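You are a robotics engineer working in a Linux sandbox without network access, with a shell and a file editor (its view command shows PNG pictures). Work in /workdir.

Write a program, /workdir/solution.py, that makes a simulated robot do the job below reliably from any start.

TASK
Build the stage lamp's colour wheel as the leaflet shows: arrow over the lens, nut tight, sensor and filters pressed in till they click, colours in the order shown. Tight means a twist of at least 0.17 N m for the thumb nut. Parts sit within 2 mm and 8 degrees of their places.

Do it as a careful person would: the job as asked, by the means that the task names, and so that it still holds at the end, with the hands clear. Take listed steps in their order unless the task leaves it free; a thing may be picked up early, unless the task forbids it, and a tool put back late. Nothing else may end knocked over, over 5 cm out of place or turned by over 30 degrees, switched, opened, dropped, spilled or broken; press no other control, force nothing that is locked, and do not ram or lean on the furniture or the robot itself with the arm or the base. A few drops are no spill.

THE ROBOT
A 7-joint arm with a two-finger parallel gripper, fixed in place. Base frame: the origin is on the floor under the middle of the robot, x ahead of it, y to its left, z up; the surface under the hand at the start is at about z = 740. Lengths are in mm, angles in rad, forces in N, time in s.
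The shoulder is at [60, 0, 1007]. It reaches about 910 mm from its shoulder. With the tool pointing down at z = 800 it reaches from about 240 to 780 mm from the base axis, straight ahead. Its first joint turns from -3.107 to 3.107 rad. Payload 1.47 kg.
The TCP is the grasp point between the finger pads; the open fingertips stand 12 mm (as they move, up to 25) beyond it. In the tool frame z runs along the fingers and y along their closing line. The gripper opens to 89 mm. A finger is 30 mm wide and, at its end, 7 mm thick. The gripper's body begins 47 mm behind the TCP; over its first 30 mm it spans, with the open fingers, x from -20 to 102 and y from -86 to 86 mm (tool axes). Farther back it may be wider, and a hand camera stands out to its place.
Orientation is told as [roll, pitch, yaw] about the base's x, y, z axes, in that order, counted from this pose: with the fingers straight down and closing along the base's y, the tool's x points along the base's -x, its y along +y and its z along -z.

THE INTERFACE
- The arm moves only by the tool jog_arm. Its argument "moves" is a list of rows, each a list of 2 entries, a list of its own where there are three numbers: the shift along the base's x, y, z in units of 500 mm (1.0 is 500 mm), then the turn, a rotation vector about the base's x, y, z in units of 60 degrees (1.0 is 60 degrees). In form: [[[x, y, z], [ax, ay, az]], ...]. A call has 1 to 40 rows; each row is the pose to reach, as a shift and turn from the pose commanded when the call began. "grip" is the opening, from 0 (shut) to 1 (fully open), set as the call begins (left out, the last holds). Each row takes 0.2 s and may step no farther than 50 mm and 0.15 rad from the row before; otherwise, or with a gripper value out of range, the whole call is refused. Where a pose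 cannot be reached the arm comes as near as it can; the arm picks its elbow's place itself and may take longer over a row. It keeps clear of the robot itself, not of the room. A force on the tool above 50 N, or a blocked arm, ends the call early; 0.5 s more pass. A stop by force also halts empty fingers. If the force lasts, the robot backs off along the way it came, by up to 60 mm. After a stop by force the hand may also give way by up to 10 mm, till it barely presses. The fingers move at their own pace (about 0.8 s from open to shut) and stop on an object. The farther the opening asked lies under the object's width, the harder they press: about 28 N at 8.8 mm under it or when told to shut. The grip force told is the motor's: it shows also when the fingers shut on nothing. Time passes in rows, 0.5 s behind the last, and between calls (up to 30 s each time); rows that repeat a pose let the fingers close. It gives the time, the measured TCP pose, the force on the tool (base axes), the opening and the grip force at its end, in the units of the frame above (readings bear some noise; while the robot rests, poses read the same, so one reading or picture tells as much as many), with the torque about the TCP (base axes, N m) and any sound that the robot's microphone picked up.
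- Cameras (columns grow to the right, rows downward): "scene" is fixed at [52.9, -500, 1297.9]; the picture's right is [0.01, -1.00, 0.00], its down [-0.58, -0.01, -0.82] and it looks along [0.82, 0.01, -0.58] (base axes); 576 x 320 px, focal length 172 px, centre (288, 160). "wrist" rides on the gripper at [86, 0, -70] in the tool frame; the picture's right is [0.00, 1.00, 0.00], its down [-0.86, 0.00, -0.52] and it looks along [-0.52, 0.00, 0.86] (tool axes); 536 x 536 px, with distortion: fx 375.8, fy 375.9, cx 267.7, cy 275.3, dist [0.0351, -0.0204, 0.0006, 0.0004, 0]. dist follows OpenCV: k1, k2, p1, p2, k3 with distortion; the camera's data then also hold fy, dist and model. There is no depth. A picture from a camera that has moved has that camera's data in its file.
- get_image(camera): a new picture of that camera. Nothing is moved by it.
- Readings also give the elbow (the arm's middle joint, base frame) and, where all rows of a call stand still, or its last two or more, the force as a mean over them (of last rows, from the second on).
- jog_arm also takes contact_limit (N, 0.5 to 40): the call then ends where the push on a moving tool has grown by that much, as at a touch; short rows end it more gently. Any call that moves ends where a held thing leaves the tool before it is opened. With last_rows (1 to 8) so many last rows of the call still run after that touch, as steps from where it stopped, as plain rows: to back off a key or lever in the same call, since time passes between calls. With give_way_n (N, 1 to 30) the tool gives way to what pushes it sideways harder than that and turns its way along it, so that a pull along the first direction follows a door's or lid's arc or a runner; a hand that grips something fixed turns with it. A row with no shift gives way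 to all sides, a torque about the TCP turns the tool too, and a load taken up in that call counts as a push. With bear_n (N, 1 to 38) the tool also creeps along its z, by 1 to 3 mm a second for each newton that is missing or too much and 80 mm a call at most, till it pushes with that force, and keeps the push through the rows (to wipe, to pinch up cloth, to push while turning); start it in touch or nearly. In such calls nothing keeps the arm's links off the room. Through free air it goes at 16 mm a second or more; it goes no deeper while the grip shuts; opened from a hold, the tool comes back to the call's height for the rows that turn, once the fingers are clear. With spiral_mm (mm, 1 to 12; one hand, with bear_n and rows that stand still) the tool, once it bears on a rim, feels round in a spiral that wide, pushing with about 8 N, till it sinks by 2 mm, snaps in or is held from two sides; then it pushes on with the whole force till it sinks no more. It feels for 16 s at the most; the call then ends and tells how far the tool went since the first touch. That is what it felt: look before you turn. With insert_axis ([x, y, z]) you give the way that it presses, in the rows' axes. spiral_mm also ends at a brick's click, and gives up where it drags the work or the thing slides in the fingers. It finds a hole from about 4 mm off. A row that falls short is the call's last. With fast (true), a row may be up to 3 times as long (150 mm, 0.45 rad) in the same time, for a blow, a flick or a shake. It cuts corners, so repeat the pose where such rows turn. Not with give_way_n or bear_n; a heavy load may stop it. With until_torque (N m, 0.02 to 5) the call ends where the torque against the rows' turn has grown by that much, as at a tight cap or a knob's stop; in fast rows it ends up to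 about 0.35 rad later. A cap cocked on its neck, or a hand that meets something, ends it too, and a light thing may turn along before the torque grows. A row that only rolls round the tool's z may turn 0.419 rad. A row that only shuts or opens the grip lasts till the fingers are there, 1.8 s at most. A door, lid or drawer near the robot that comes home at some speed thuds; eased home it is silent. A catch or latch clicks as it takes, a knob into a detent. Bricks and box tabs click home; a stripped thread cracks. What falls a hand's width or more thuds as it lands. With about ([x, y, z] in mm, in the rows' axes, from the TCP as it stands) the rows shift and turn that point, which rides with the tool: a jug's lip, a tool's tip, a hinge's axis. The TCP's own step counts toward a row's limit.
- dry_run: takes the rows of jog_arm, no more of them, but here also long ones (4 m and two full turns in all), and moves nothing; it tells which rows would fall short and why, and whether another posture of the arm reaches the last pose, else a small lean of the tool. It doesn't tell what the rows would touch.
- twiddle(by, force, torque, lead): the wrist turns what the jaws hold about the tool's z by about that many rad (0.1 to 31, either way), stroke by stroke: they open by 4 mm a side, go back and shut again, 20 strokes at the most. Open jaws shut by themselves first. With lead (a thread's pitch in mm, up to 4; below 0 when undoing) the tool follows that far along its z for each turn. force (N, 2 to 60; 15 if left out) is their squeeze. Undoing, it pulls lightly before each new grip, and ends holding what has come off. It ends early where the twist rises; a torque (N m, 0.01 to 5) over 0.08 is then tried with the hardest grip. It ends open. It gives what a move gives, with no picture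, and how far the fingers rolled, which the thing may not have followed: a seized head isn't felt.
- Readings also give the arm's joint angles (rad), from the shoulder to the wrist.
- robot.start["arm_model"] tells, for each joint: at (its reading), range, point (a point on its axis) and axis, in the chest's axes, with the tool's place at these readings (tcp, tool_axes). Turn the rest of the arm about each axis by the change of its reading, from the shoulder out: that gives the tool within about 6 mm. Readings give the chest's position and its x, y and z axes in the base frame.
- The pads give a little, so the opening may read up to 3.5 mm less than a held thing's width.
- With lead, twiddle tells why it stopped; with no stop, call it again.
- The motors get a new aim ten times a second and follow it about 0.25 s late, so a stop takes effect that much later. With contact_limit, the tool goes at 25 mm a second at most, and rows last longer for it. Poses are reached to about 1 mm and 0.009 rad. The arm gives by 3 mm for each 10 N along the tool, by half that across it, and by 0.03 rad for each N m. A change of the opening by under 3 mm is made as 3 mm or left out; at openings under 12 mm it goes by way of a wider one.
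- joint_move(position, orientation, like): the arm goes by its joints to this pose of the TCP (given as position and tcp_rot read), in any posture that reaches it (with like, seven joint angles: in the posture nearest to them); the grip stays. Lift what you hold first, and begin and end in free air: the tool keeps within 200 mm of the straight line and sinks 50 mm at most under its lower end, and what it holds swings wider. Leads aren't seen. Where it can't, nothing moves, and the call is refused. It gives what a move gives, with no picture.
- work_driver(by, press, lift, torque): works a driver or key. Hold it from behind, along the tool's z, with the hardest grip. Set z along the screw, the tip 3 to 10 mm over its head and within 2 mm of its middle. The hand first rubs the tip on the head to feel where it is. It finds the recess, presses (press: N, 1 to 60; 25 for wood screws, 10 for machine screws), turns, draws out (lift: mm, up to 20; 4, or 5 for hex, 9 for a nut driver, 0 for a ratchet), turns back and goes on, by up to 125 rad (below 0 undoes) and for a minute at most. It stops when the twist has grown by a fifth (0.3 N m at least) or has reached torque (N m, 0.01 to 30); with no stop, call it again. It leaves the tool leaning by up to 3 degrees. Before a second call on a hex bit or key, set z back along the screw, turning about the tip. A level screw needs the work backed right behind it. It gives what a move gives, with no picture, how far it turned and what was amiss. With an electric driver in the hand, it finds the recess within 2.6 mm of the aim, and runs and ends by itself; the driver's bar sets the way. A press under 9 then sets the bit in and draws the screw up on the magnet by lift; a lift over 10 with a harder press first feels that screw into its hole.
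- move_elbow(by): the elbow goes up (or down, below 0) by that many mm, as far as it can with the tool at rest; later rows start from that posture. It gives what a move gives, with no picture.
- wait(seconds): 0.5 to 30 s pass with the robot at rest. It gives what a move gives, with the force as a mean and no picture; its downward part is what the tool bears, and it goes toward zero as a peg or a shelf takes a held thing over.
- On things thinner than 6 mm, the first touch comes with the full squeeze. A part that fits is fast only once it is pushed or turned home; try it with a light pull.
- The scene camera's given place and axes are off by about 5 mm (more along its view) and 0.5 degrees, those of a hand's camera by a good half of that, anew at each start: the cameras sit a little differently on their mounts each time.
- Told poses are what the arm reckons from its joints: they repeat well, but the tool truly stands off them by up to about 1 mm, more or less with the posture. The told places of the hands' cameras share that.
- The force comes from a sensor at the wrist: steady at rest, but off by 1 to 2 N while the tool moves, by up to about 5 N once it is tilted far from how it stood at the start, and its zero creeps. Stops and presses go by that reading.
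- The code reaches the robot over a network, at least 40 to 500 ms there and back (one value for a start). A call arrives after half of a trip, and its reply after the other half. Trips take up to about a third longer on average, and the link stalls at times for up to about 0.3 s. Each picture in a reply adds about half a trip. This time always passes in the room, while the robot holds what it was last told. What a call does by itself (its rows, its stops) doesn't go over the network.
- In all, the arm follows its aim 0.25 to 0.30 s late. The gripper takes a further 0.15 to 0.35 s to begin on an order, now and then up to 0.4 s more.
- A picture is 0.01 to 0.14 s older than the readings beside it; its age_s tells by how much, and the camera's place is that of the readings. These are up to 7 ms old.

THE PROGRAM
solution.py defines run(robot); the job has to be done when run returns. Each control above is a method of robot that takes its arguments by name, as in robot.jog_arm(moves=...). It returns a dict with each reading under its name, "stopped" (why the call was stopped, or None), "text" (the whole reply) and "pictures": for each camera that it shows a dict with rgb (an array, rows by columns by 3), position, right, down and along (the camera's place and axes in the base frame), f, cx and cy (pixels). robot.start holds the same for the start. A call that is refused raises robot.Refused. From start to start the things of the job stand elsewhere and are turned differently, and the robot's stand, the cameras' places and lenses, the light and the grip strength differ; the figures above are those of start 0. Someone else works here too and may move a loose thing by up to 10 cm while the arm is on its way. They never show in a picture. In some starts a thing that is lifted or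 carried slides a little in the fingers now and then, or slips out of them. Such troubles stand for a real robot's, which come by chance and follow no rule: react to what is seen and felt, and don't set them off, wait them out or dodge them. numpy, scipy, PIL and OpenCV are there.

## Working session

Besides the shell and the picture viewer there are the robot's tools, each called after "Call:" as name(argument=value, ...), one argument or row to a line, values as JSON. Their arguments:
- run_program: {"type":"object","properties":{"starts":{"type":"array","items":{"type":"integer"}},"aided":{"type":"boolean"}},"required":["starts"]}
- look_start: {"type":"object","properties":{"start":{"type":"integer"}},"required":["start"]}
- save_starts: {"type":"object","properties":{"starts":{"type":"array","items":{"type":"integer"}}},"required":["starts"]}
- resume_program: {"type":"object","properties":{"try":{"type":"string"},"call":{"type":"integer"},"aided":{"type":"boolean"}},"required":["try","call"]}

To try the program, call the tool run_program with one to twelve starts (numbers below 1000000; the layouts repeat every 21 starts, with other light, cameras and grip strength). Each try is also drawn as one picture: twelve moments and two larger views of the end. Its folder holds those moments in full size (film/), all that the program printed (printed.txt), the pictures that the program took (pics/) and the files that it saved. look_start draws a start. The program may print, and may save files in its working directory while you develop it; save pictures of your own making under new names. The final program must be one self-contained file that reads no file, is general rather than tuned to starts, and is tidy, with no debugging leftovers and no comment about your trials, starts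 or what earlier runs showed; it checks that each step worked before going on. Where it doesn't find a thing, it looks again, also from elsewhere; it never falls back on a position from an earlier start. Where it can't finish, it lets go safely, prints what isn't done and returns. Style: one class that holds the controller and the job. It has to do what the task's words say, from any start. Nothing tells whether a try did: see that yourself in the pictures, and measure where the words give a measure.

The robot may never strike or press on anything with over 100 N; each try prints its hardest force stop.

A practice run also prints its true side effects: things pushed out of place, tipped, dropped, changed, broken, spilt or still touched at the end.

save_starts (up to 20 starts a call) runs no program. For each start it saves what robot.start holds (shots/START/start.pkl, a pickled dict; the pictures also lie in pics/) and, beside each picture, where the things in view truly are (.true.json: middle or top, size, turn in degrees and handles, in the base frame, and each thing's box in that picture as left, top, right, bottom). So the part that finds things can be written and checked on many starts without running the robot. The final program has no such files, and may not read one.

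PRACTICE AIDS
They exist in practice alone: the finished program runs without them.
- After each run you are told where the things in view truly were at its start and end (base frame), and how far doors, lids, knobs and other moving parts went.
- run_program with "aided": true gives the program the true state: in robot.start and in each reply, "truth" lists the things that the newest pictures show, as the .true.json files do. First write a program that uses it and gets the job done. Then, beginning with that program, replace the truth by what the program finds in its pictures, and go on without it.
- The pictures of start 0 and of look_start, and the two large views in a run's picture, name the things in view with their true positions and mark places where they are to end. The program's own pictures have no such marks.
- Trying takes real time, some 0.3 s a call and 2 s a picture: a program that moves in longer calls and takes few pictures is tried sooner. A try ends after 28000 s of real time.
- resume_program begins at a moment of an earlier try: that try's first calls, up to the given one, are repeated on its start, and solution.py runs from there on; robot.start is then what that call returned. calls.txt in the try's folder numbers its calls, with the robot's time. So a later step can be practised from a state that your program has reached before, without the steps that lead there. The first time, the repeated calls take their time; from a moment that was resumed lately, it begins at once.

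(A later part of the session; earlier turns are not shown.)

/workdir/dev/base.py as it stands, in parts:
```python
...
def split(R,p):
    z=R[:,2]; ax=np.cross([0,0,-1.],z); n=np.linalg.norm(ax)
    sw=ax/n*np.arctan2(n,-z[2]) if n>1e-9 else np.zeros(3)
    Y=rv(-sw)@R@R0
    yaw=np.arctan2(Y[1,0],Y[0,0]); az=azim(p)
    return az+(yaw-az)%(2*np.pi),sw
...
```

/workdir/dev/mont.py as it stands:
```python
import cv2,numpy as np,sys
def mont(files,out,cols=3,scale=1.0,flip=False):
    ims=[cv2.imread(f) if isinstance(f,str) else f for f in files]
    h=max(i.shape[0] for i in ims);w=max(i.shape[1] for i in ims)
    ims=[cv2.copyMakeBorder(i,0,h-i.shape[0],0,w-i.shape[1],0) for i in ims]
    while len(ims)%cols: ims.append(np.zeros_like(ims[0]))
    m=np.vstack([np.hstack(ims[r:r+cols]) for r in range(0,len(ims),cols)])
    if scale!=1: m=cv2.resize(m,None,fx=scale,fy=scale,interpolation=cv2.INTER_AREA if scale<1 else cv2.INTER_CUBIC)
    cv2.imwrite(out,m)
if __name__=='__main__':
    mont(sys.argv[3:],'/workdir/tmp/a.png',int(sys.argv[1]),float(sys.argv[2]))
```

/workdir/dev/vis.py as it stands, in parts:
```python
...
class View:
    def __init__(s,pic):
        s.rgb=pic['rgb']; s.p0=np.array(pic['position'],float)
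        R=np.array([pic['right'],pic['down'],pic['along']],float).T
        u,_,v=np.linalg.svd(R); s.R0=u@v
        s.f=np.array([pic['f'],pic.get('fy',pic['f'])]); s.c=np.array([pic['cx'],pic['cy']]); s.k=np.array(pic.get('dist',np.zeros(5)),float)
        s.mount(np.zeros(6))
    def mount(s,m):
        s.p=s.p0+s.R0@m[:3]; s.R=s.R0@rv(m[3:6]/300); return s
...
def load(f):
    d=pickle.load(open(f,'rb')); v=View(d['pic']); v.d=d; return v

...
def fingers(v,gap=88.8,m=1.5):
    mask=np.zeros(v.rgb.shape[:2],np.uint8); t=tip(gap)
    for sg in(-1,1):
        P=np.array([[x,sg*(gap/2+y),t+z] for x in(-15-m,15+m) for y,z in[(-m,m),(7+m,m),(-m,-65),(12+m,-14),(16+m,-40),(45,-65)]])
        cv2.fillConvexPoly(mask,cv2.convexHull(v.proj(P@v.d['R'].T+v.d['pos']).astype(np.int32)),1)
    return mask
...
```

View /workdir/tmp/a.png

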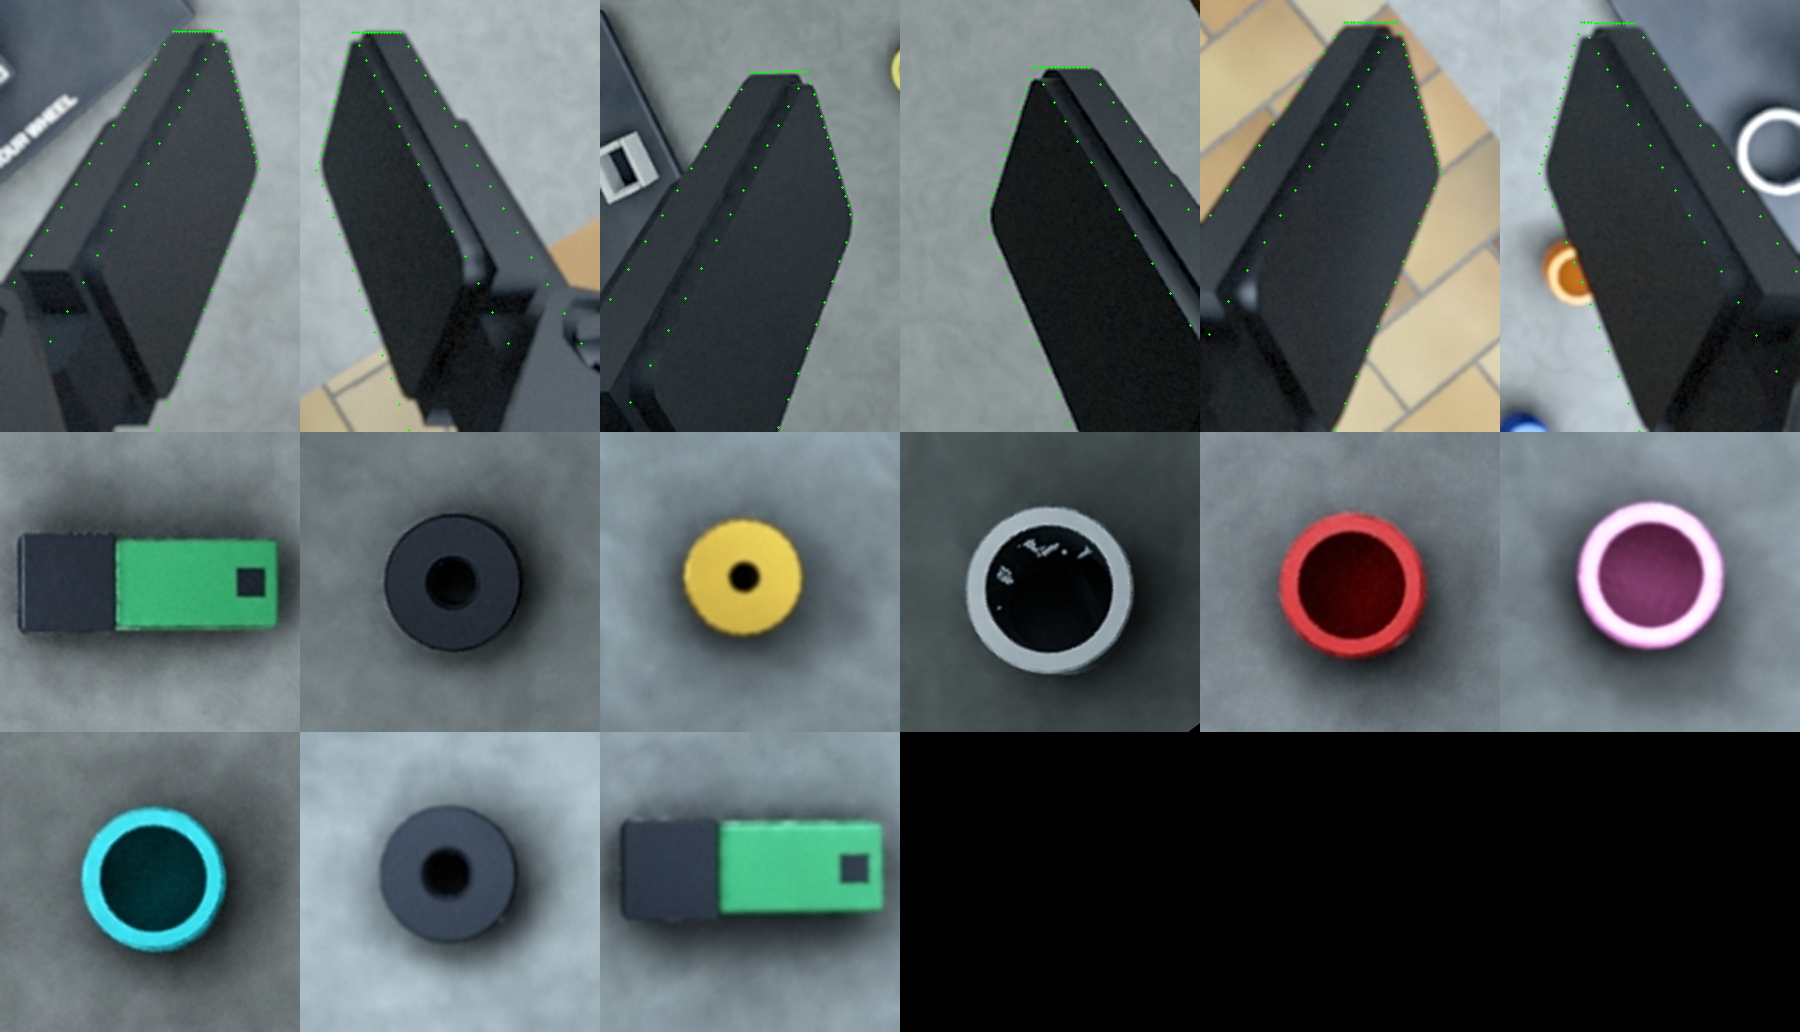

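```bash
mkdir -p /workdir/src; cd /workdir; cat > src/a_head.py <<'EOF'
"""Builds the stage lamp's colour wheel in the leaflet's order.

Lens barrel, sensor, disc, collar, thumb nut, then the eight filters. All parts are found with
the wrist camera. A pose on the table is (x, y, z of the underside, yaw). The plate's own frame
has its origin under the motor shaft, x towards the sensor socket and y towards the lens ring;
the disc's frame has its y along the arrow. Units are mm, rad and N.
"""
from types import SimpleNamespace

import cv2
import numpy as np
from scipy import fft
from scipy.spatial.transform import Rotation

PI = np.pi
UP = np.array([0.0, 0.0, 1.0])
TOOL_DOWN = np.diag([-1.0, 1.0, -1.0])


# ---------------------------------------------------------------- geometry

def turn(vector):
    return cv2.Rodrigues(np.asarray(vector, float))[0]


def turn_of(matrix):
    return Rotation.from_matrix(matrix).as_rotvec()


def wrap(angle):
    return (angle + PI) % (2 * PI) - PI


def heading(angle):
    return np.array([np.cos(angle), np.sin(angle), 0.0])


def tool(yaw, lean=0.0):
    """Tool axes with the camera towards yaw + pi; a lean swings the fingertips to that side."""
    return turn(UP * yaw) @ turn([0, lean, 0]) @ TOOL_DOWN


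def tip_length(gap):
    """How far the fingertips stand beyond the TCP at this opening."""
    return np.sqrt(49.0 ** 2 - (gap / 2 - 11) ** 2) - 23.9


def carry(points, pose):
    """Points of a part's own frame in the base frame."""
    return np.asarray(points, float) @ turn(UP * pose[3]).T + pose[:3]


# ---------------------------------------------------------------- the parts' shapes
# An outline has one row per edge point: place, outward normal, and +1 / -1 where the outside
# is known to be lighter / darker than the inside (0: either).

def circle(radius, z, x=0.0, y=0.0, sign=0, step=2.0):
    a = np.linspace(0, 2 * PI, max(12, int(2 * PI * radius / step)), endpoint=False)
    c, s, one = np.cos(a), np.sin(a), np.ones(len(a))
    return np.c_[x + radius * c, y + radius * s, z * one, c, s, 0 * one, sign * one]


def polygon(corners, z, sign=0, step=2.0, inset=2.0):
    rows = []
    for a, b in zip(np.array(corners, float), np.roll(corners, -1, axis=0)):
        length = np.linalg.norm(b - a)
        along = (b - a) / length
        for d in np.linspace(inset, length - inset, max(2, int(length / step))):
            rows.append([*(a + d * along), z, along[1], -along[0], 0, sign])
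    return np.array(rows)


def box(x0, x1, y0, y1, z, **options):
    return polygon([(x1, y0), (x1, y1), (x0, y1), (x0, y0)], z, **options)


PLATE_TOP, RING_TOP, SOCKET_TOP, FLANGE_TOP, SHAFT_TOP = 5.0, 15.0, 17.5, 52.5, 92.0
LENS_Y, SOCKET_X = 52.0, 92.0
DISC_TOP, HUB_TOP, HOLE_CIRCLE = 4.0, 18.0, 52.0
SENSOR_LENGTH = 53.0

# Clockwise from the arrow as the leaflet shows it from above, and the leaflet's order of fitting.
WHEEL = ["red", "orange", "yellow", "green", "teal", "blue", "purple", "pink"]
FITTING_ORDER = ["green", "yellow", "orange", "red", "pink", "purple", "blue", "teal"]
HUES = dict(red=358, orange=25, yellow=52, green=128, teal=183, blue=220, purple=265, pink=320)
HOLES = {name: HOLE_CIRCLE * heading(PI / 2 - (k + 1) * 2 * PI / 9) for k, name in enumerate(WHEEL)}

# Radius, bore radius and height of the round parts.
ROUND = dict(barrel=(16.8, 12.8, 30.0), collar=(13.9, 5.0, 9.0), nut=(11.7, 3.0, 15.0),
             filter=(14.5, 11.0, 14.0))

RING = np.vstack([circle(21.55, RING_TOP, 0, LENS_Y, -1), circle(17.5, RING_TOP, 0, LENS_Y, 1)])
SOCKET = box(SOCKET_X - 10.5, SOCKET_X + 10.5, -13.5, 13.5, SOCKET_TOP, sign=-1)
MOTOR = box(-20.8, 20.8, -20.8, 20.8, 44.0, sign=-1, inset=3)
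PLATE_RIM = box(-85, 112, -60, 80, PLATE_TOP, sign=1, step=5)
OUTLINES = {name: np.vstack([circle(r, h, step=1.5), circle(bore, h, step=1.0)])
            for name, (r, bore, h) in ROUND.items()}
OUTLINES["plate"] = np.vstack([RING, SOCKET, MOTOR, PLATE_RIM])
OUTLINES["disc"] = np.vstack(
    [circle(70.8, DISC_TOP, step=4), circle(8.2, DISC_TOP, 0, HOLE_CIRCLE)]
    + [circle(12.5, DISC_TOP, x, y, step=3) for x, y, _ in HOLES.values()]
    + [polygon([(0, 39), (-6.5, 28), (6.5, 28)], DISC_TOP, sign=1, step=1),
       circle(4.3, HUB_TOP, sign=1, step=1), circle(2.75, HUB_TOP, 0, -10.5, sign=1, step=1)])
OUTLINES["sensor"] = np.vstack([box(-26.5, -6.5, -9.9, 9.9, 14.0), box(-6.5, 26.3, -9, 9, 13.0)])
EOF
cat > src/b_vision.py <<'EOF'


# ---------------------------------------------------------------- pictures

def make_view(picture, mount, gap):
    """A wrist picture with its camera's place, corrected by the mount's error."""
    u, _, v = np.linalg.svd(np.array([picture[k] for k in ("right", "down", "along")], float).T)
    view = SimpleNamespace(
        rgb=picture["rgb"], told_place=np.array(picture["position"], float), told_axes=u @ v,
        focal=np.array([picture["f"], picture.get("fy", picture["f"])]), gap=gap,
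        middle=np.array([picture["cx"], picture["cy"]]),
        lens=np.array(picture.get("dist", np.zeros(5)), float))
    view.smooth = cv2.GaussianBlur(view.rgb.astype(np.float32), (0, 0), 0.7)
    set_mount(view, mount)
    mask_fingers(view)
    return view


def set_mount(view, mount):
    """The mount's error is a shift (mm) and a turn (mrad) in the camera's axes."""
    view.place = view.told_place + view.told_axes @ mount[:3]
    view.axes = view.told_axes @ turn(mount[3:] / 1000)


def tool_frame(view):
    """The tool's place and axes when the picture was taken."""
    axes = view.told_axes @ CAMERA_AXES.T
    return view.told_place - axes @ CAMERA_PLACE, axes


def project(view, points):
    c = (np.asarray(points, float) - view.place) @ view.axes
    depth = np.maximum(c[..., 2], 1e-3)
    x, y, k = c[..., 0] / depth, c[..., 1] / depth, view.lens
    r = np.minimum(x * x + y * y, 2.0)
    gain = 1 + r * (k[0] + r * (k[1] + r * k[4]))
    return view.middle + view.focal * np.stack(
        [x * gain + 2 * k[2] * x * y + k[3] * (r + 2 * x * x),
         y * gain + 2 * k[3] * x * y + k[2] * (r + 2 * y * y)], axis=-1)


def silhouette(view, points):
    mask = np.zeros(view.rgb.shape[:2], np.uint8)
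    pixels = np.clip(project(view, points), -4000, 4000).astype(np.int32)
    return cv2.fillConvexPoly(mask, cv2.convexHull(pixels), 1)


def mask_fingers(view, margin=1.0):
    """Notes which pixels show the scene rather than the fingers."""
    place, axes = tool_frame(view)
    view.clear = np.ones(view.rgb.shape[:2], np.uint8)
    section = [(-margin, margin), (7.5 + margin, margin), (11 + margin, -12), (14 + margin, -42),
               (45, -52), (-margin, -65)]
    for side in (-1, 1):
        corners = [[x, side * (view.gap / 2 + y), tip_length(view.gap) + z]
                   for x in (-15 - margin, 15 + margin) for y, z in section]
        view.clear &= 1 - silhouette(view, np.array(corners) @ axes.T + place)
    view.clear[:3], view.clear[-3:], view.clear[:, :3], view.clear[:, -3:] = 0, 0, 0, 0


def sample(view, points, image=None):
    """What the picture shows at these points of the room."""
    pixels = project(view, points).astype(np.float32)
    flat = pixels.reshape(-1, pixels.shape[-2], 2)
    image = view.smooth if image is None else image
    values = cv2.remap(image, flat[..., 0], flat[..., 1], cv2.INTER_LINEAR)
    return values.reshape(pixels.shape[:-1] + image.shape[2:])


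def grid(centre, z, size, step):
    """A level square of size by size points; rows run along y and columns along x."""
    ticks = (np.arange(size) - size // 2) * step
    x, y = np.meshgrid(centre[0] + ticks, centre[1] + ticks)
    return np.dstack([x, y, np.full_like(x, z)])


def edge_field(view, points):
    """Edge directions on a grid, as complex numbers of doubled angle and length up to one."""
    image = np.sqrt(sample(view, points) + 10)
    gx, gy = (cv2.Sobel(image, cv2.CV_32F, *order) / 8 for order in ((1, 0), (0, 1)))
    field = ((gx + 1j * gy) ** 2).mean(axis=2)
    clear = cv2.erode(sample(view, points, view.clear), np.ones((3, 3), np.uint8))
    return field / (np.abs(field) + 0.12 ** 2) * clear


def match_outline(view, outline, base, centre, size, step, yaws=(0.0,), count=1):
    """The best poses of an outline standing at height base, each with a score up to one."""
    levels = np.round(outline[:, 2] / 6)
    spectra = {k: fft.fft2(edge_field(view, grid(centre, base + outline[levels == k, 2].mean(),
                                                 size, step))) for k in set(levels)}
    best, best_yaw = np.full((size, size), -1.0), np.zeros((size, size))
    for yaw in yaws:
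        spin = np.exp(1j * yaw)
        cells = (outline[:, 0] + 1j * outline[:, 1]) * spin / step
        rows, columns = np.rint(cells.imag).astype(int), np.rint(cells.real).astype(int)
        normals = ((outline[:, 3] + 1j * outline[:, 4]) * spin) ** 2
        total = 0
        for k, spectrum in spectra.items():
            stamp = np.zeros((size, size), np.complex64)
            np.add.at(stamp, (rows[levels == k], columns[levels == k]), normals[levels == k])
            total = total + spectrum * np.conj(fft.fft2(stamp))
        score = fft.ifft2(total).real / len(outline)
        best_yaw[score > best] = yaw
        best = np.maximum(best, score)
    found = []
    for _ in range(count):
        row, column = np.unravel_index(best.argmax(), best.shape)
        x, y = np.asarray(centre[:2]) + (np.array([column, row]) - size // 2) * step
        found.append((best[row, column], np.array([x, y, base, best_yaw[row, column]])))
        cv2.circle(best, (int(column), int(row)), int(12 / step), -1.0, -1)
    return found


def find_edges(view, points, normals, tangents, signs, reach):
    """For each edge point: the nearest strong edge in the picture, its normal, and if it was seen."""
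    pixels = project(view, points)
    along = project(view, points + 0.1 * tangents) - pixels
    across = along[:, ::-1] * [1, -1] / (np.linalg.norm(along, axis=1, keepdims=True) + 1e-9)
    across *= np.sign(((project(view, points + 0.1 * normals) - pixels) * across).sum(1))[:, None]
    offsets = np.arange(-reach - 1, reach + 1.01, 0.5)
    line = (pixels[:, None] + offsets[:, None] * across[:, None]).astype(np.float32)
    profile = cv2.remap(view.smooth, line[..., 0], line[..., 1], cv2.INTER_CUBIC)
    clear = cv2.remap(view.clear, line[..., 0], line[..., 1], cv2.INTER_NEAREST)
    slope, offsets = profile[:, 2:] - profile[:, :-2], offsets[1:-1]
    strength = np.where(signs[:, None] == 0, np.sqrt((slope ** 2).mean(2)), slope.mean(2) * signs[:, None])
    inner = strength[:, 1:-1]
    peaks = (inner >= strength[:, 2:]) & (inner > strength[:, :-2]) & (clear[:, 2:-2] > 0)
    merit = np.where(peaks, inner * np.exp(-0.5 * (offsets[1:-1] / reach) ** 2), 0)
    row, k = np.arange(len(points)), merit.argmax(1) + 1
    a, b, c = strength[row, k - 1], strength[row, k], strength[row, k + 1]
    shift = offsets[k] + 0.25 * (a - c) / np.minimum(a - 2 * b + c, -1e-6)
    visible = clear[:, clear.shape[1] // 2] > 0
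    return pixels + shift[:, None] * across, across, visible & (merit.max(1) > 2.5), visible


def solve(misfit, start, prior, spread, scale):
    """Robust least squares; the unknowns are drawn to a prior with the given spreads."""
    values = np.array(start, float)
    for _ in range(3):
        errors = misfit(values)
        weights = 1 / np.sqrt(1 + (errors / scale) ** 2)
        slopes = np.array([(misfit(values + d) - errors) * 1e4 for d in np.eye(len(values)) * 1e-4]).T
        values -= np.linalg.lstsq(np.vstack([slopes * weights[:, None], np.diag(1 / spread)]),
                                  np.r_[errors * weights, (values - prior) / spread], rcond=None)[0]
    return values


def fit_outline(view, outline, frame, start, spread, reaches=(6, 4, 2.5, 2), solids=()):
    """Fits the unknowns of frame(unknowns) -> (origin, axes) so that the outline lies on the edges.

    Solids are point sets in the part's frame that hide what lies behind and below them.
    Gives the unknowns, the share of visible edge points that agree, and the edges that were used.
    """
    values = prior = np.array(start, float)
    for reach in reaches:
        origin, axes = frame(values)
        points, normals = outline[:, :3] @ axes.T + origin, outline[:, 3:6] @ axes.T
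        tangents = np.cross(UP, outline[:, 3:6]) @ axes.T
        edges, across, seen, visible = find_edges(view, points, normals, tangents, outline[:, 6], reach)
        for solid in solids:
            behind = sample(view, points, silhouette(view, solid[:, :3] @ axes.T + origin)) > 0
            visible &= ~(behind & (outline[:, 2] < solid[:, 2].max() - 1))
        seen &= visible
        used = SimpleNamespace(points=outline[seen, :3], edges=edges[seen], across=across[seen])
        if seen.sum() < 12:
            return values, 0.0, used
        values = solve(lambda v: edge_misfit(view, used, *frame(v)), values, prior, np.array(spread), reach / 4)
    agree = (np.abs(edge_misfit(view, used, *frame(values))) < 1.0).sum()
    return values, agree / max(visible.sum(), 0.35 * len(outline)), used


def edge_misfit(view, used, origin, axes):
    return ((project(view, used.points @ axes.T + origin) - used.edges) * used.across).sum(1)


def level_frame(pose):
    return pose[:3], turn(UP * pose[3])


# ---------------------------------------------------------------- colours

def table_colour(view):
    """The commonest near-grey of middle brightness."""
    pixels = view.smooth[::4, ::4][view.clear[::4, ::4] > 0]
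    grey = pixels[(np.ptp(pixels, axis=1) < 0.3 * pixels.max(1)) & (pixels.min(1) > 35) & (pixels.min(1) < 185)]
    return np.median(grey if len(grey) else pixels, axis=0)


def tint(colours):
    """Hue (degrees), saturation and brightness of colours that are given relative to the table's."""
    hsv = cv2.cvtColor(np.asarray(colours, np.float32).reshape(-1, 1, 3), cv2.COLOR_RGB2HSV)
    return np.moveaxis(hsv.reshape(np.shape(colours)), -1, 0)


def ring_colours(view, pose, radii, height):
    """The visible colours on circles about a pose, relative to the table's."""
    points = np.vstack([circle(r, height, step=1.5)[:, :3] for r in radii]) + pose[:3]
    colours = sample(view, points)[sample(view, points, view.clear) > 0]
    return colours / view.table if len(colours) else np.ones((1, 3))
EOF
cat >> src/a_head.py <<'EOF'

CAMERA_PLACE = np.array([86.0, 0.0, -70.0])
CAMERA_AXES = np.array([[0.0, -0.856, -0.517], [1.0, 0.0, 0.0], [0.0, -0.517, 0.856]])
EOF
cat > dev/t3.py <<'EOF'
import sys,pickle,time,glob; sys.path.insert(0,'/workdir/dev')
from mont import mont
exec(open('/workdir/src/a_head.py').read()+open('/workdir/src/b_vision.py').read())
np.set_printoptions(precision=2,suppress=True,linewidth=160)
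mounts=pickle.load(open('/workdir/tmp/mounts.pkl','rb'))
def ld(f,s):
    m=mounts[s].copy(); m[3:]*=1000/300
    d=pickle.load(open(f,'rb')); v=make_view(d['pic'],m,88.8); v.table=table_colour(v); v.d=d; return v
if __name__=='__main__':
    o=[];rec={}
    for s in range(1,7):
        d=f'/workdir/runs/007_start{s}/'; T=pickle.load(open(d+'truth.pkl','rb'))
        for f in sorted(glob.glob(d+'*_*.pkl')+glob.glob(d+'[sp]?.pkl')):
            v=ld(f,s); o.append(np.r_[v.d['R'].T@(v.told_place-v.d['pos']),(v.d['R'].T@v.told_axes).ravel()])
            for n,t in T.items():
                k=dict(zip('lens clamp thumb'.split(),['barrel','collar','nut'])).get(n.split()[0], 'filter' if 'filter' in n else None)
                if not k: continue
                c=np.r_[t['centre'][:2],740,0]; r,b,h=ROUND[k]
                if sample(v,circle(r+5,h)[:,:3]+c[:3],v.clear).min()==0 or np.linalg.norm(v.place[:2]-c[:2])>v.place[2]-740: continue
                sc,p=match_outline(v,OUTLINES[k],740,c,64,1.0)[0]
                rim=np.median(ring_colours(v,p,[(r+b)/2],h),0); cen=np.median(ring_colours(v,p,[b*0.3,b*0.5],h),0)
                rec.setdefault(n,[]).append(np.r_[sc,np.linalg.norm(p[:2]-c[:2]),tint(rim),tint(cen)])
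    print(np.mean(o,0).round(4).tolist(),np.std(o,0))
    for n,a in rec.items():
        a=np.array(a)
        if 'red' in n: a[:,[2,5]]=(a[:,[2,5]]+180)%360-180
        print(n.ljust(14),len(a),' | '.join('%.2f %.2f %.2f'%(x.min(),np.median(x),x.max()) if i not in(2,5) else '%d %d %d'%(x.min(),np.median(x),x.max()) for i,x in enumerate(a.T)))
EOF
export OMP_NUM_THREADS=1; time python3 dev/t3.py
```

```text
[86.2017, 0.0631, -69.2439, -0.0005, -0.8559, -0.5172, 1.0, -0.0004, -0.0003, 0.0, -0.5172, 0.8559] [0.43 0.33 0.28 0.   0.   0.   0.   0.   0.   0.   0.   0.  ]
clamp collar   19 0.73 0.91 0.96 | 0.00 2.00 4.12 | 215 219 225 | 0.14 0.25 0.29 | 0.33 0.43 0.92 | 45 214 267 | 0.00 0.40 0.68 | 0.01 0.04 0.10
purple filter  16 0.94 0.97 0.99 | 1.00 2.00 4.12 | 263 265 271 | 0.50 0.62 0.69 | 1.32 1.57 1.93 | 254 259 265 | 0.78 0.90 0.96 | 0.47 0.84 1.56
lens barrel    19 0.98 0.99 0.99 | 1.00 1.41 3.16 | 7 24 350 | 0.02 0.08 0.14 | 1.44 1.88 2.39 | 203 209 222 | 0.10 0.38 0.47 | 0.06 0.13 1.16
yellow filter  17 0.86 0.97 0.98 | 1.00 2.24 3.61 | 46 49 51 | 0.41 0.60 0.65 | 1.64 1.94 2.17 | 12 48 51 | 0.09 0.89 0.98 | 0.73 1.33 2.18
pink filter    15 0.85 0.98 0.99 | 0.00 1.00 2.24 | 325 330 355 | 0.16 0.27 0.32 | 1.76 2.17 2.43 | 12 327 334 | 0.13 0.55 0.65 | 0.76 1.25 2.47
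red filter     19 0.90 0.98 0.99 | 0.00 1.41 3.61 | -4 0 0 | 0.42 0.69 0.78 | 1.49 1.67 1.90 | 0 0 5 | 0.24 0.97 0.98 | 0.42 0.82 1.78
blue filter    17 0.90 0.97 0.98 | 0.00 2.24 3.61 | 212 219 221 | 0.42 0.67 0.75 | 1.37 1.60 1.94 | 170 227 232 | 0.10 0.96 0.98 | 0.54 0.86 2.07
thumb nut      19 0.94 0.97 0.98 | 0.00 1.00 2.24 | 32 41 43 | 0.23 0.70 0.75 | 1.31 1.58 2.10 | 17 32 46 | 0.35 0.91 0.96 | 0.01 0.11 0.65
orange filter  13 0.89 0.98 0.99 | 1.00 1.41 4.12 | 26 29 37 | 0.51 0.68 0.72 | 1.63 2.07 2.40 | 14 18 43 | 0.17 0.97 0.98 | 0.75 1.21 2.26
green filter   17 0.91 0.97 0.98 | 0.00 1.41 4.12 | 130 131 136 | 0.50 0.54 0.61 | 1.27 1.49 1.70 | 124 128 143 | 0.31 0.89 0.93 | 0.39 0.66 1.89
teal filter    18 0.93 0.98 0.99 | 0.00 1.00 3.61 | 176 183 184 | 0.47 0.67 0.74 | 1.48 1.70 1.87 | 33 185 187 | 0.09 0.96 0.97 | 0.36 0.74 2.25
real	0m2.136s
user	0m1.823s
sys	0m0.129s
```

```bash
cd /workdir; python3 - <<'EOF'
import pickle,numpy as np
from scipy.spatial.transform import Rotation as Rot
o=[]
for s in range(20):
    d=pickle.load(open(f'shots/{s}/start.pkl','rb')); w=d['pictures']['wrist']; m=d['arm_model']
    R=np.array(m['tool_axes']).T; C=np.array([w['right'],w['down'],w['along']]).T
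    A=np.array([[0,-0.8559,-0.5172],[1,0,0],[0,-0.5172,0.8559]])
    R2=C@A.T
    o.append(np.r_[R2.T@(w['position']-np.array(d['position'])),1000*Rot.from_matrix(R.T@R2).as_rotvec()])
np.set_printoptions(precision=2,suppress=True); print(np.mean(o,0),np.std(o,0))
EOF
sed -i 's/^CAMERA_PLACE.*/CAMERA_PLACE = np.array([86.2, 0.0, -69.4])/; s/^CAMERA_AXES.*/CAMERA_AXES = np.array([[0.0, -0.8559, -0.5172], [1.0, 0.0, 0.0], [0.0, -0.5172, 0.8559]])/; s/^HUES.*/HUES = dict(red=0, orange=29, yellow=49, green=131, teal=183, blue=219, purple=265, pink=330)/' src/a_head.py
python3 - <<'EOF'
import re
p='/workdir/src/b_vision.py'; s=open(p).read()
s=s.replace("""    mask_fingers(view)
    return view
""","""    mask_fingers(view)
    view.table = table_colour(view)
    return view
""")
s+='''

def table_like(colours):
    """Which of these relative colours could be the table's, in light or in shade."""
    _, saturation, brightness = tint(colours)
    return (saturation < 0.17) & (brightness > 0.5) & (brightness < 1.55)


def filter_name(colour):
    hue, saturation, _ = tint(colour)
    name = min(HUES, key=lambda n: abs((hue - HUES[n] + 180) % 360 - 180))
    return "pink" if name == "red" and saturation < 0.36 else name


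def round_part_name(view, kind, pose):
    """The part's name if the colours at this pose are those of its kind, else None."""
    radius, bore, height = ROUND[kind]
    rim = np.median(ring_colours(view, pose, [(radius + bore) / 2], height), axis=0)
    hue, saturation, brightness = tint(rim)
    inside = tint(np.median(ring_colours(view, pose, [0.3 * bore, 0.5 * bore], height), axis=0))[2]
    if kind == "filter":
        return filter_name(rim) if saturation > 0.14 and brightness > 0.9 and inside > 0.25 else None
    fits = dict(barrel=saturation < 0.2 and brightness > 1.1,
                collar=saturation < 0.45 and brightness < 1.05 and inside < 0.5 * brightness,
                nut=20 < hue < 60 and saturation > 0.18 and inside < 0.5 * brightness)
    return kind if fits[kind] else None


def shape_of(name):
    return "filter" if name in WHEEL else name


def detect(view, shape, base, centre, span):
    """Parts of one shape that stand at height base within a square: (score, name, pose) each."""
    step = {"plate": 2.5, "disc": 2.0, "sensor": 1.5}.get(shape, 1.0)
    size = fft.next_fast_len(int(span / step))
    outline, found = OUTLINES[shape], []
    if shape in ROUND:
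        for score, pose in match_outline(view, outline, base, centre, size, step, count=14):
            name = score > 0.66 and round_part_name(view, shape, pose)
            if name:
                found.append((score, name, pose))
    elif shape == "sensor":
        yaws = np.radians(np.arange(0, 360, 6))
        for score, pose in match_outline(view, outline, base, centre, size, step, yaws, count=8):
            for pose[3] in (pose[3], pose[3] + PI):
                plug, board = (tint(sample(view, carry(grid((x, 0), 13, 5, 2.5), pose)).mean((0, 1)) / view.table)
                               for x in (-17, 6))
                if score > 0.55 and 115 < board[0] < 170 and board[1] > 0.15 and plug[2] < 0.8 * board[2]:
                    found.append((score, shape, pose.copy()))
    else:
        yaws = np.radians(np.arange(0, 360, 3 if shape == "plate" else 4))
        score, pose = match_outline(view, outline, base, centre, size, step, yaws)[0]
        if score > 0.42:
            found.append((score, shape, pose))
    return found


def arrow_yaw(view, pose):
    """The disc's yaw, of the nine that fit its holes, at which the arrow's place is the darkest."""
    yaws = pose[3] + np.arange(9) * 2 * PI / 9
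    spots = [carry(grid((0, 31.5), DISC_TOP, 3, 1.5), np.r_[pose[:3], yaw]) for yaw in yaws]
    light = np.array([sample(view, s).mean() if sample(view, s, view.clear).all() else np.nan for s in spots])
    if np.isnan(light).all() or np.nanmin(light) > 0.65 * np.nanmedian(light):
        return None
    return yaws[np.nanargmin(light)]


MAP_CENTRE, MAP_SIZE, MAP_STEP = (550.0, 100.0), 360, 4.0


def map_table(views, z):
    """Where the table is bare, and the leaflet's lower edge as (middle, normal, half length)."""
    points = grid(MAP_CENTRE, z, MAP_SIZE, MAP_STEP)
    bare, border = np.zeros((2, MAP_SIZE, MAP_SIZE), bool)
    for view in views:
        colours, clear = sample(view, points) / view.table, sample(view, points, view.clear) > 0
        _, saturation, brightness = tint(colours)
        grey = table_like(colours) & clear
        white = ((saturation < 0.17) & (brightness > 1.45) & clear).astype(np.uint8)
        white = cv2.morphologyEx(cv2.morphologyEx(white, cv2.MORPH_CLOSE, np.ones((2, 2))),
                                 cv2.MORPH_OPEN, np.ones((5, 5)))
        bare |= cv2.morphologyEx((grey & (white == 0)).astype(np.uint8), cv2.MORPH_OPEN, np.ones((3, 3))) > 0
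        border |= (white > 0) & (cv2.erode(white, np.ones((3, 3))) == 0) & (cv2.erode(
            clear.astype(np.uint8), np.ones((5, 5))) > 0)
    spots, best = points[border][:, :2], (0, None, None)
    for angle in np.radians(np.arange(-50, 50, 1.0)):
        depths = spots @ heading(angle)[:2]
        counts, bins = np.histogram(depths, np.arange(300, 1300, 3.0))
        counts = np.convolve(counts, [1, 1, 1], "same")
        best = max(best, (counts.max(), angle, bins[counts.argmax()] + 1.5), key=lambda b: b[0])
    count, angle, depth = best
    if count < 40:
        return bare, None
    normal, side = heading(angle)[:2], heading(angle + PI / 2)[:2]
    ends = np.percentile(spots[np.abs(spots @ normal - depth) < 6] @ side, [1, 99])
    half = max(np.ptp(ends) / 2, LEAFLET_WIDTH - np.ptp(ends) / 2)
    return bare, (normal * (depth - 4) + side * ends.mean(), normal, half)
'''
open(p,'w').write(s)
EOF
echo 'LEAFLET_WIDTH = 420.0' >> src/a_head.py
cat > dev/t4.py <<'EOF'
from t3 import *
def tname(n): return {'lens barrel':'barrel','clamp collar':'collar','thumb nut':'nut','motor plate':'plate','wheel disc':'disc','wheel sensor':'sensor'}.get(n,n.split()[0])
ims=[]
for s in range(1,7):
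    d=f'/workdir/runs/007_start{s}/'; T={tname(k):v for k,v in pickle.load(open(d+'truth.pkl','rb')).items()}
    V=[ld(d+f's{i}.pkl',s) for i in range(4)]; t0=time.time(); F={}
    for v in V:
        c=v.place+v.axes[:,2]*(740-v.place[2])/v.axes[2,2]
        for sh in OUTLINES:
            for sc,n,p in detect(v,sh,740,c,720):
                t=T[n]; q=carry([13.7,10.2,0],p) if n=='plate' else p
                e=np.linalg.norm(q[:2]-t['centre'][:2])
                if n=='disc': a=arrow_yaw(v,p); p[3]=np.nan if a is None else a
                F.setdefault(n,[]).append(('%.2f'%sc)+('/%.0f'%e if e<10 else '/BAD(%d,%d)'%tuple(p[:2]))+('' if sh in ROUND else '/%.0f°'%np.degrees(wrap(p[3]-np.radians(t['yaw'])))))
    print(s,'%.1fs'%(time.time()-t0),len(F),' | '.join(n+' '+' '.join(x) for n,x in F.items()))
    bare,lf=map_table(V,740); print('   ',lf,T['leaflet']['centre'],T['leaflet']['yaw']); ims.append(np.dstack([bare*np.uint8(255)]*3))
mont(ims,'/workdir/tmp/a.png')
EOF
cd dev; export OMP_NUM_THREADS=1; time python3 t4.py
```

```text
[ 86.21   0.01 -69.16   0.14   0.13  -0.14] [0.34 0.36 0.2  0.92 0.9  1.08]
1 7.5s 14 red 0.97/2 0.96/2 | blue 0.97/2 0.97/2 | plate 0.44/BAD(694,-205)/176° 0.91/2/-1° 0.63/2/-1° | sensor 0.90/4/-2° 0.84/5/-2° 0.56/BAD(773,-210)/4° | barrel 0.98/2 0.99/2 | collar 0.82/0 | yellow 0.98/3 0.74/BAD(613,247) | purple 0.93/1 0.97/1 | nut 0.97/1 0.84/4 | orange 0.98/1 | teal 0.98/2 0.98/2 | green 0.97/2 0.95/3 | pink 0.93/1 0.71/4 | disc 0.46/4/2°
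    (array([816.5 ,  79.96]), array([1., 0.]), np.float64(275.96000000000004)) [909.0, 10.0, 873.0] -90.0
2 7.1s 14 collar 0.90/2 0.83/1 | yellow 0.97/2 0.98/1 | red 0.97/3 0.98/2 | sensor 0.83/3/-2° 0.58/BAD(678,-108)/-2° 0.91/2/-2° 0.64/BAD(675,-75)/-176° | barrel 0.99/2 0.99/1 | blue 0.97/2 | purple 0.97/2 0.97/1 | plate 0.84/2/0° 0.74/2/0° | nut 0.94/3 0.95/1 | pink 0.99/1 | orange 0.98/2 0.98/1 | green 0.97/1 0.97/1 | disc 0.90/2/2° 0.46/1/nan° | teal 0.98/1
    (array([774.5,  74. ]), array([1., 0.]), np.float64(210.0)) [863.0, 72.0, 873.0] -90.0
3 7.6s 14 collar 0.95/0 0.68/BAD(553,111) | yellow 0.85/2 0.95/3 | blue 0.73/4 0.98/1 0.98/2 | sensor 0.82/2/-1° 0.84/1/-1° 0.59/BAD(652,-97)/179° | barrel 0.97/2 0.99/2 | orange 0.98/2 0.98/2 | red 0.98/2 0.98/2 | purple 0.97/1 0.97/2 | teal 0.90/2 0.98/2 | plate 0.68/1/-1° 0.66/1/-1° | nut 0.96/1 0.96/2 | pink 0.97/1 | green 0.97/1 0.97/2 | disc 0.54/1/0° 0.93/1/0°
    (array([812.34,  98.35]), array([ 1.  , -0.02]), np.float64(210.22093962687816)) [903.0, 93.0, 873.0] -91.0
4 9.2s 14 red 0.97/3 0.97/3 | blue 0.97/2 0.97/1 | yellow 0.96/2 0.86/1 0.67/6 | barrel 0.99/0 | collar 0.89/2 0.75/BAD(562,8) 0.92/2 | orange 0.98/1 0.98/1 | teal 0.98/3 0.98/1 | purple 0.97/1 | plate 0.43/BAD(657,167)/77° 0.86/1/-1° | sensor 0.87/1/2° 0.59/BAD(579,-91)/176° | nut 0.97/2 0.97/1 | green 0.93/2 0.98/1 | disc 0.79/3/1° 0.73/4/1° | pink 0.98/1
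    (array([804.67, 111.63]), array([1.  , 0.07]), np.float64(211.65006804837873)) [896.0, 112.0, 873.0] -86.0
5 8.5s 14 nut 0.96/1 0.93/2 | teal 0.98/1 0.98/0 | orange 0.98/2 | green 0.97/1 | pink 0.96/1 0.97/2 | disc 0.76/1/1° | sensor 0.83/1/-2° 0.88/1/-2° | barrel 0.99/1 0.99/1 | yellow 0.98/1 0.97/1 | blue 0.98/1 0.97/1 | purple 0.97/1 0.87/2 | plate 0.85/2/-1° | collar 0.92/3 0.70/BAD(664,84) | red 0.98/0
    (array([767.02, 252.12]), array([ 1.  , -0.02]), np.float64(211.40684174623635)) [859.0, 248.0, 873.0] -91.0
6 7.3s 14 nut 0.98/1 0.98/1 | pink 0.98/2 | green 0.97/2 | teal 0.97/4 | disc 0.94/2/0° 0.93/2/0° | collar 0.85/1 0.96/2 0.71/BAD(559,-60) | purple 0.96/2 0.96/4 | yellow 0.95/2 0.95/3 | blue 0.91/0 | orange 0.90/1 0.84/BAD(397,283) | plate 0.92/3/0° | sensor 0.61/1/0° 0.78/1/0° | barrel 0.99/1 | red 0.97/2 0.96/4
    (array([791.02,  80.14]), array([ 1.  , -0.07]), np.float64(211.29067154147646)) [884.0, 70.0, 873.0] -94.0
real	0m48.511s
user	0m45.946s
sys	0m3.866s
```

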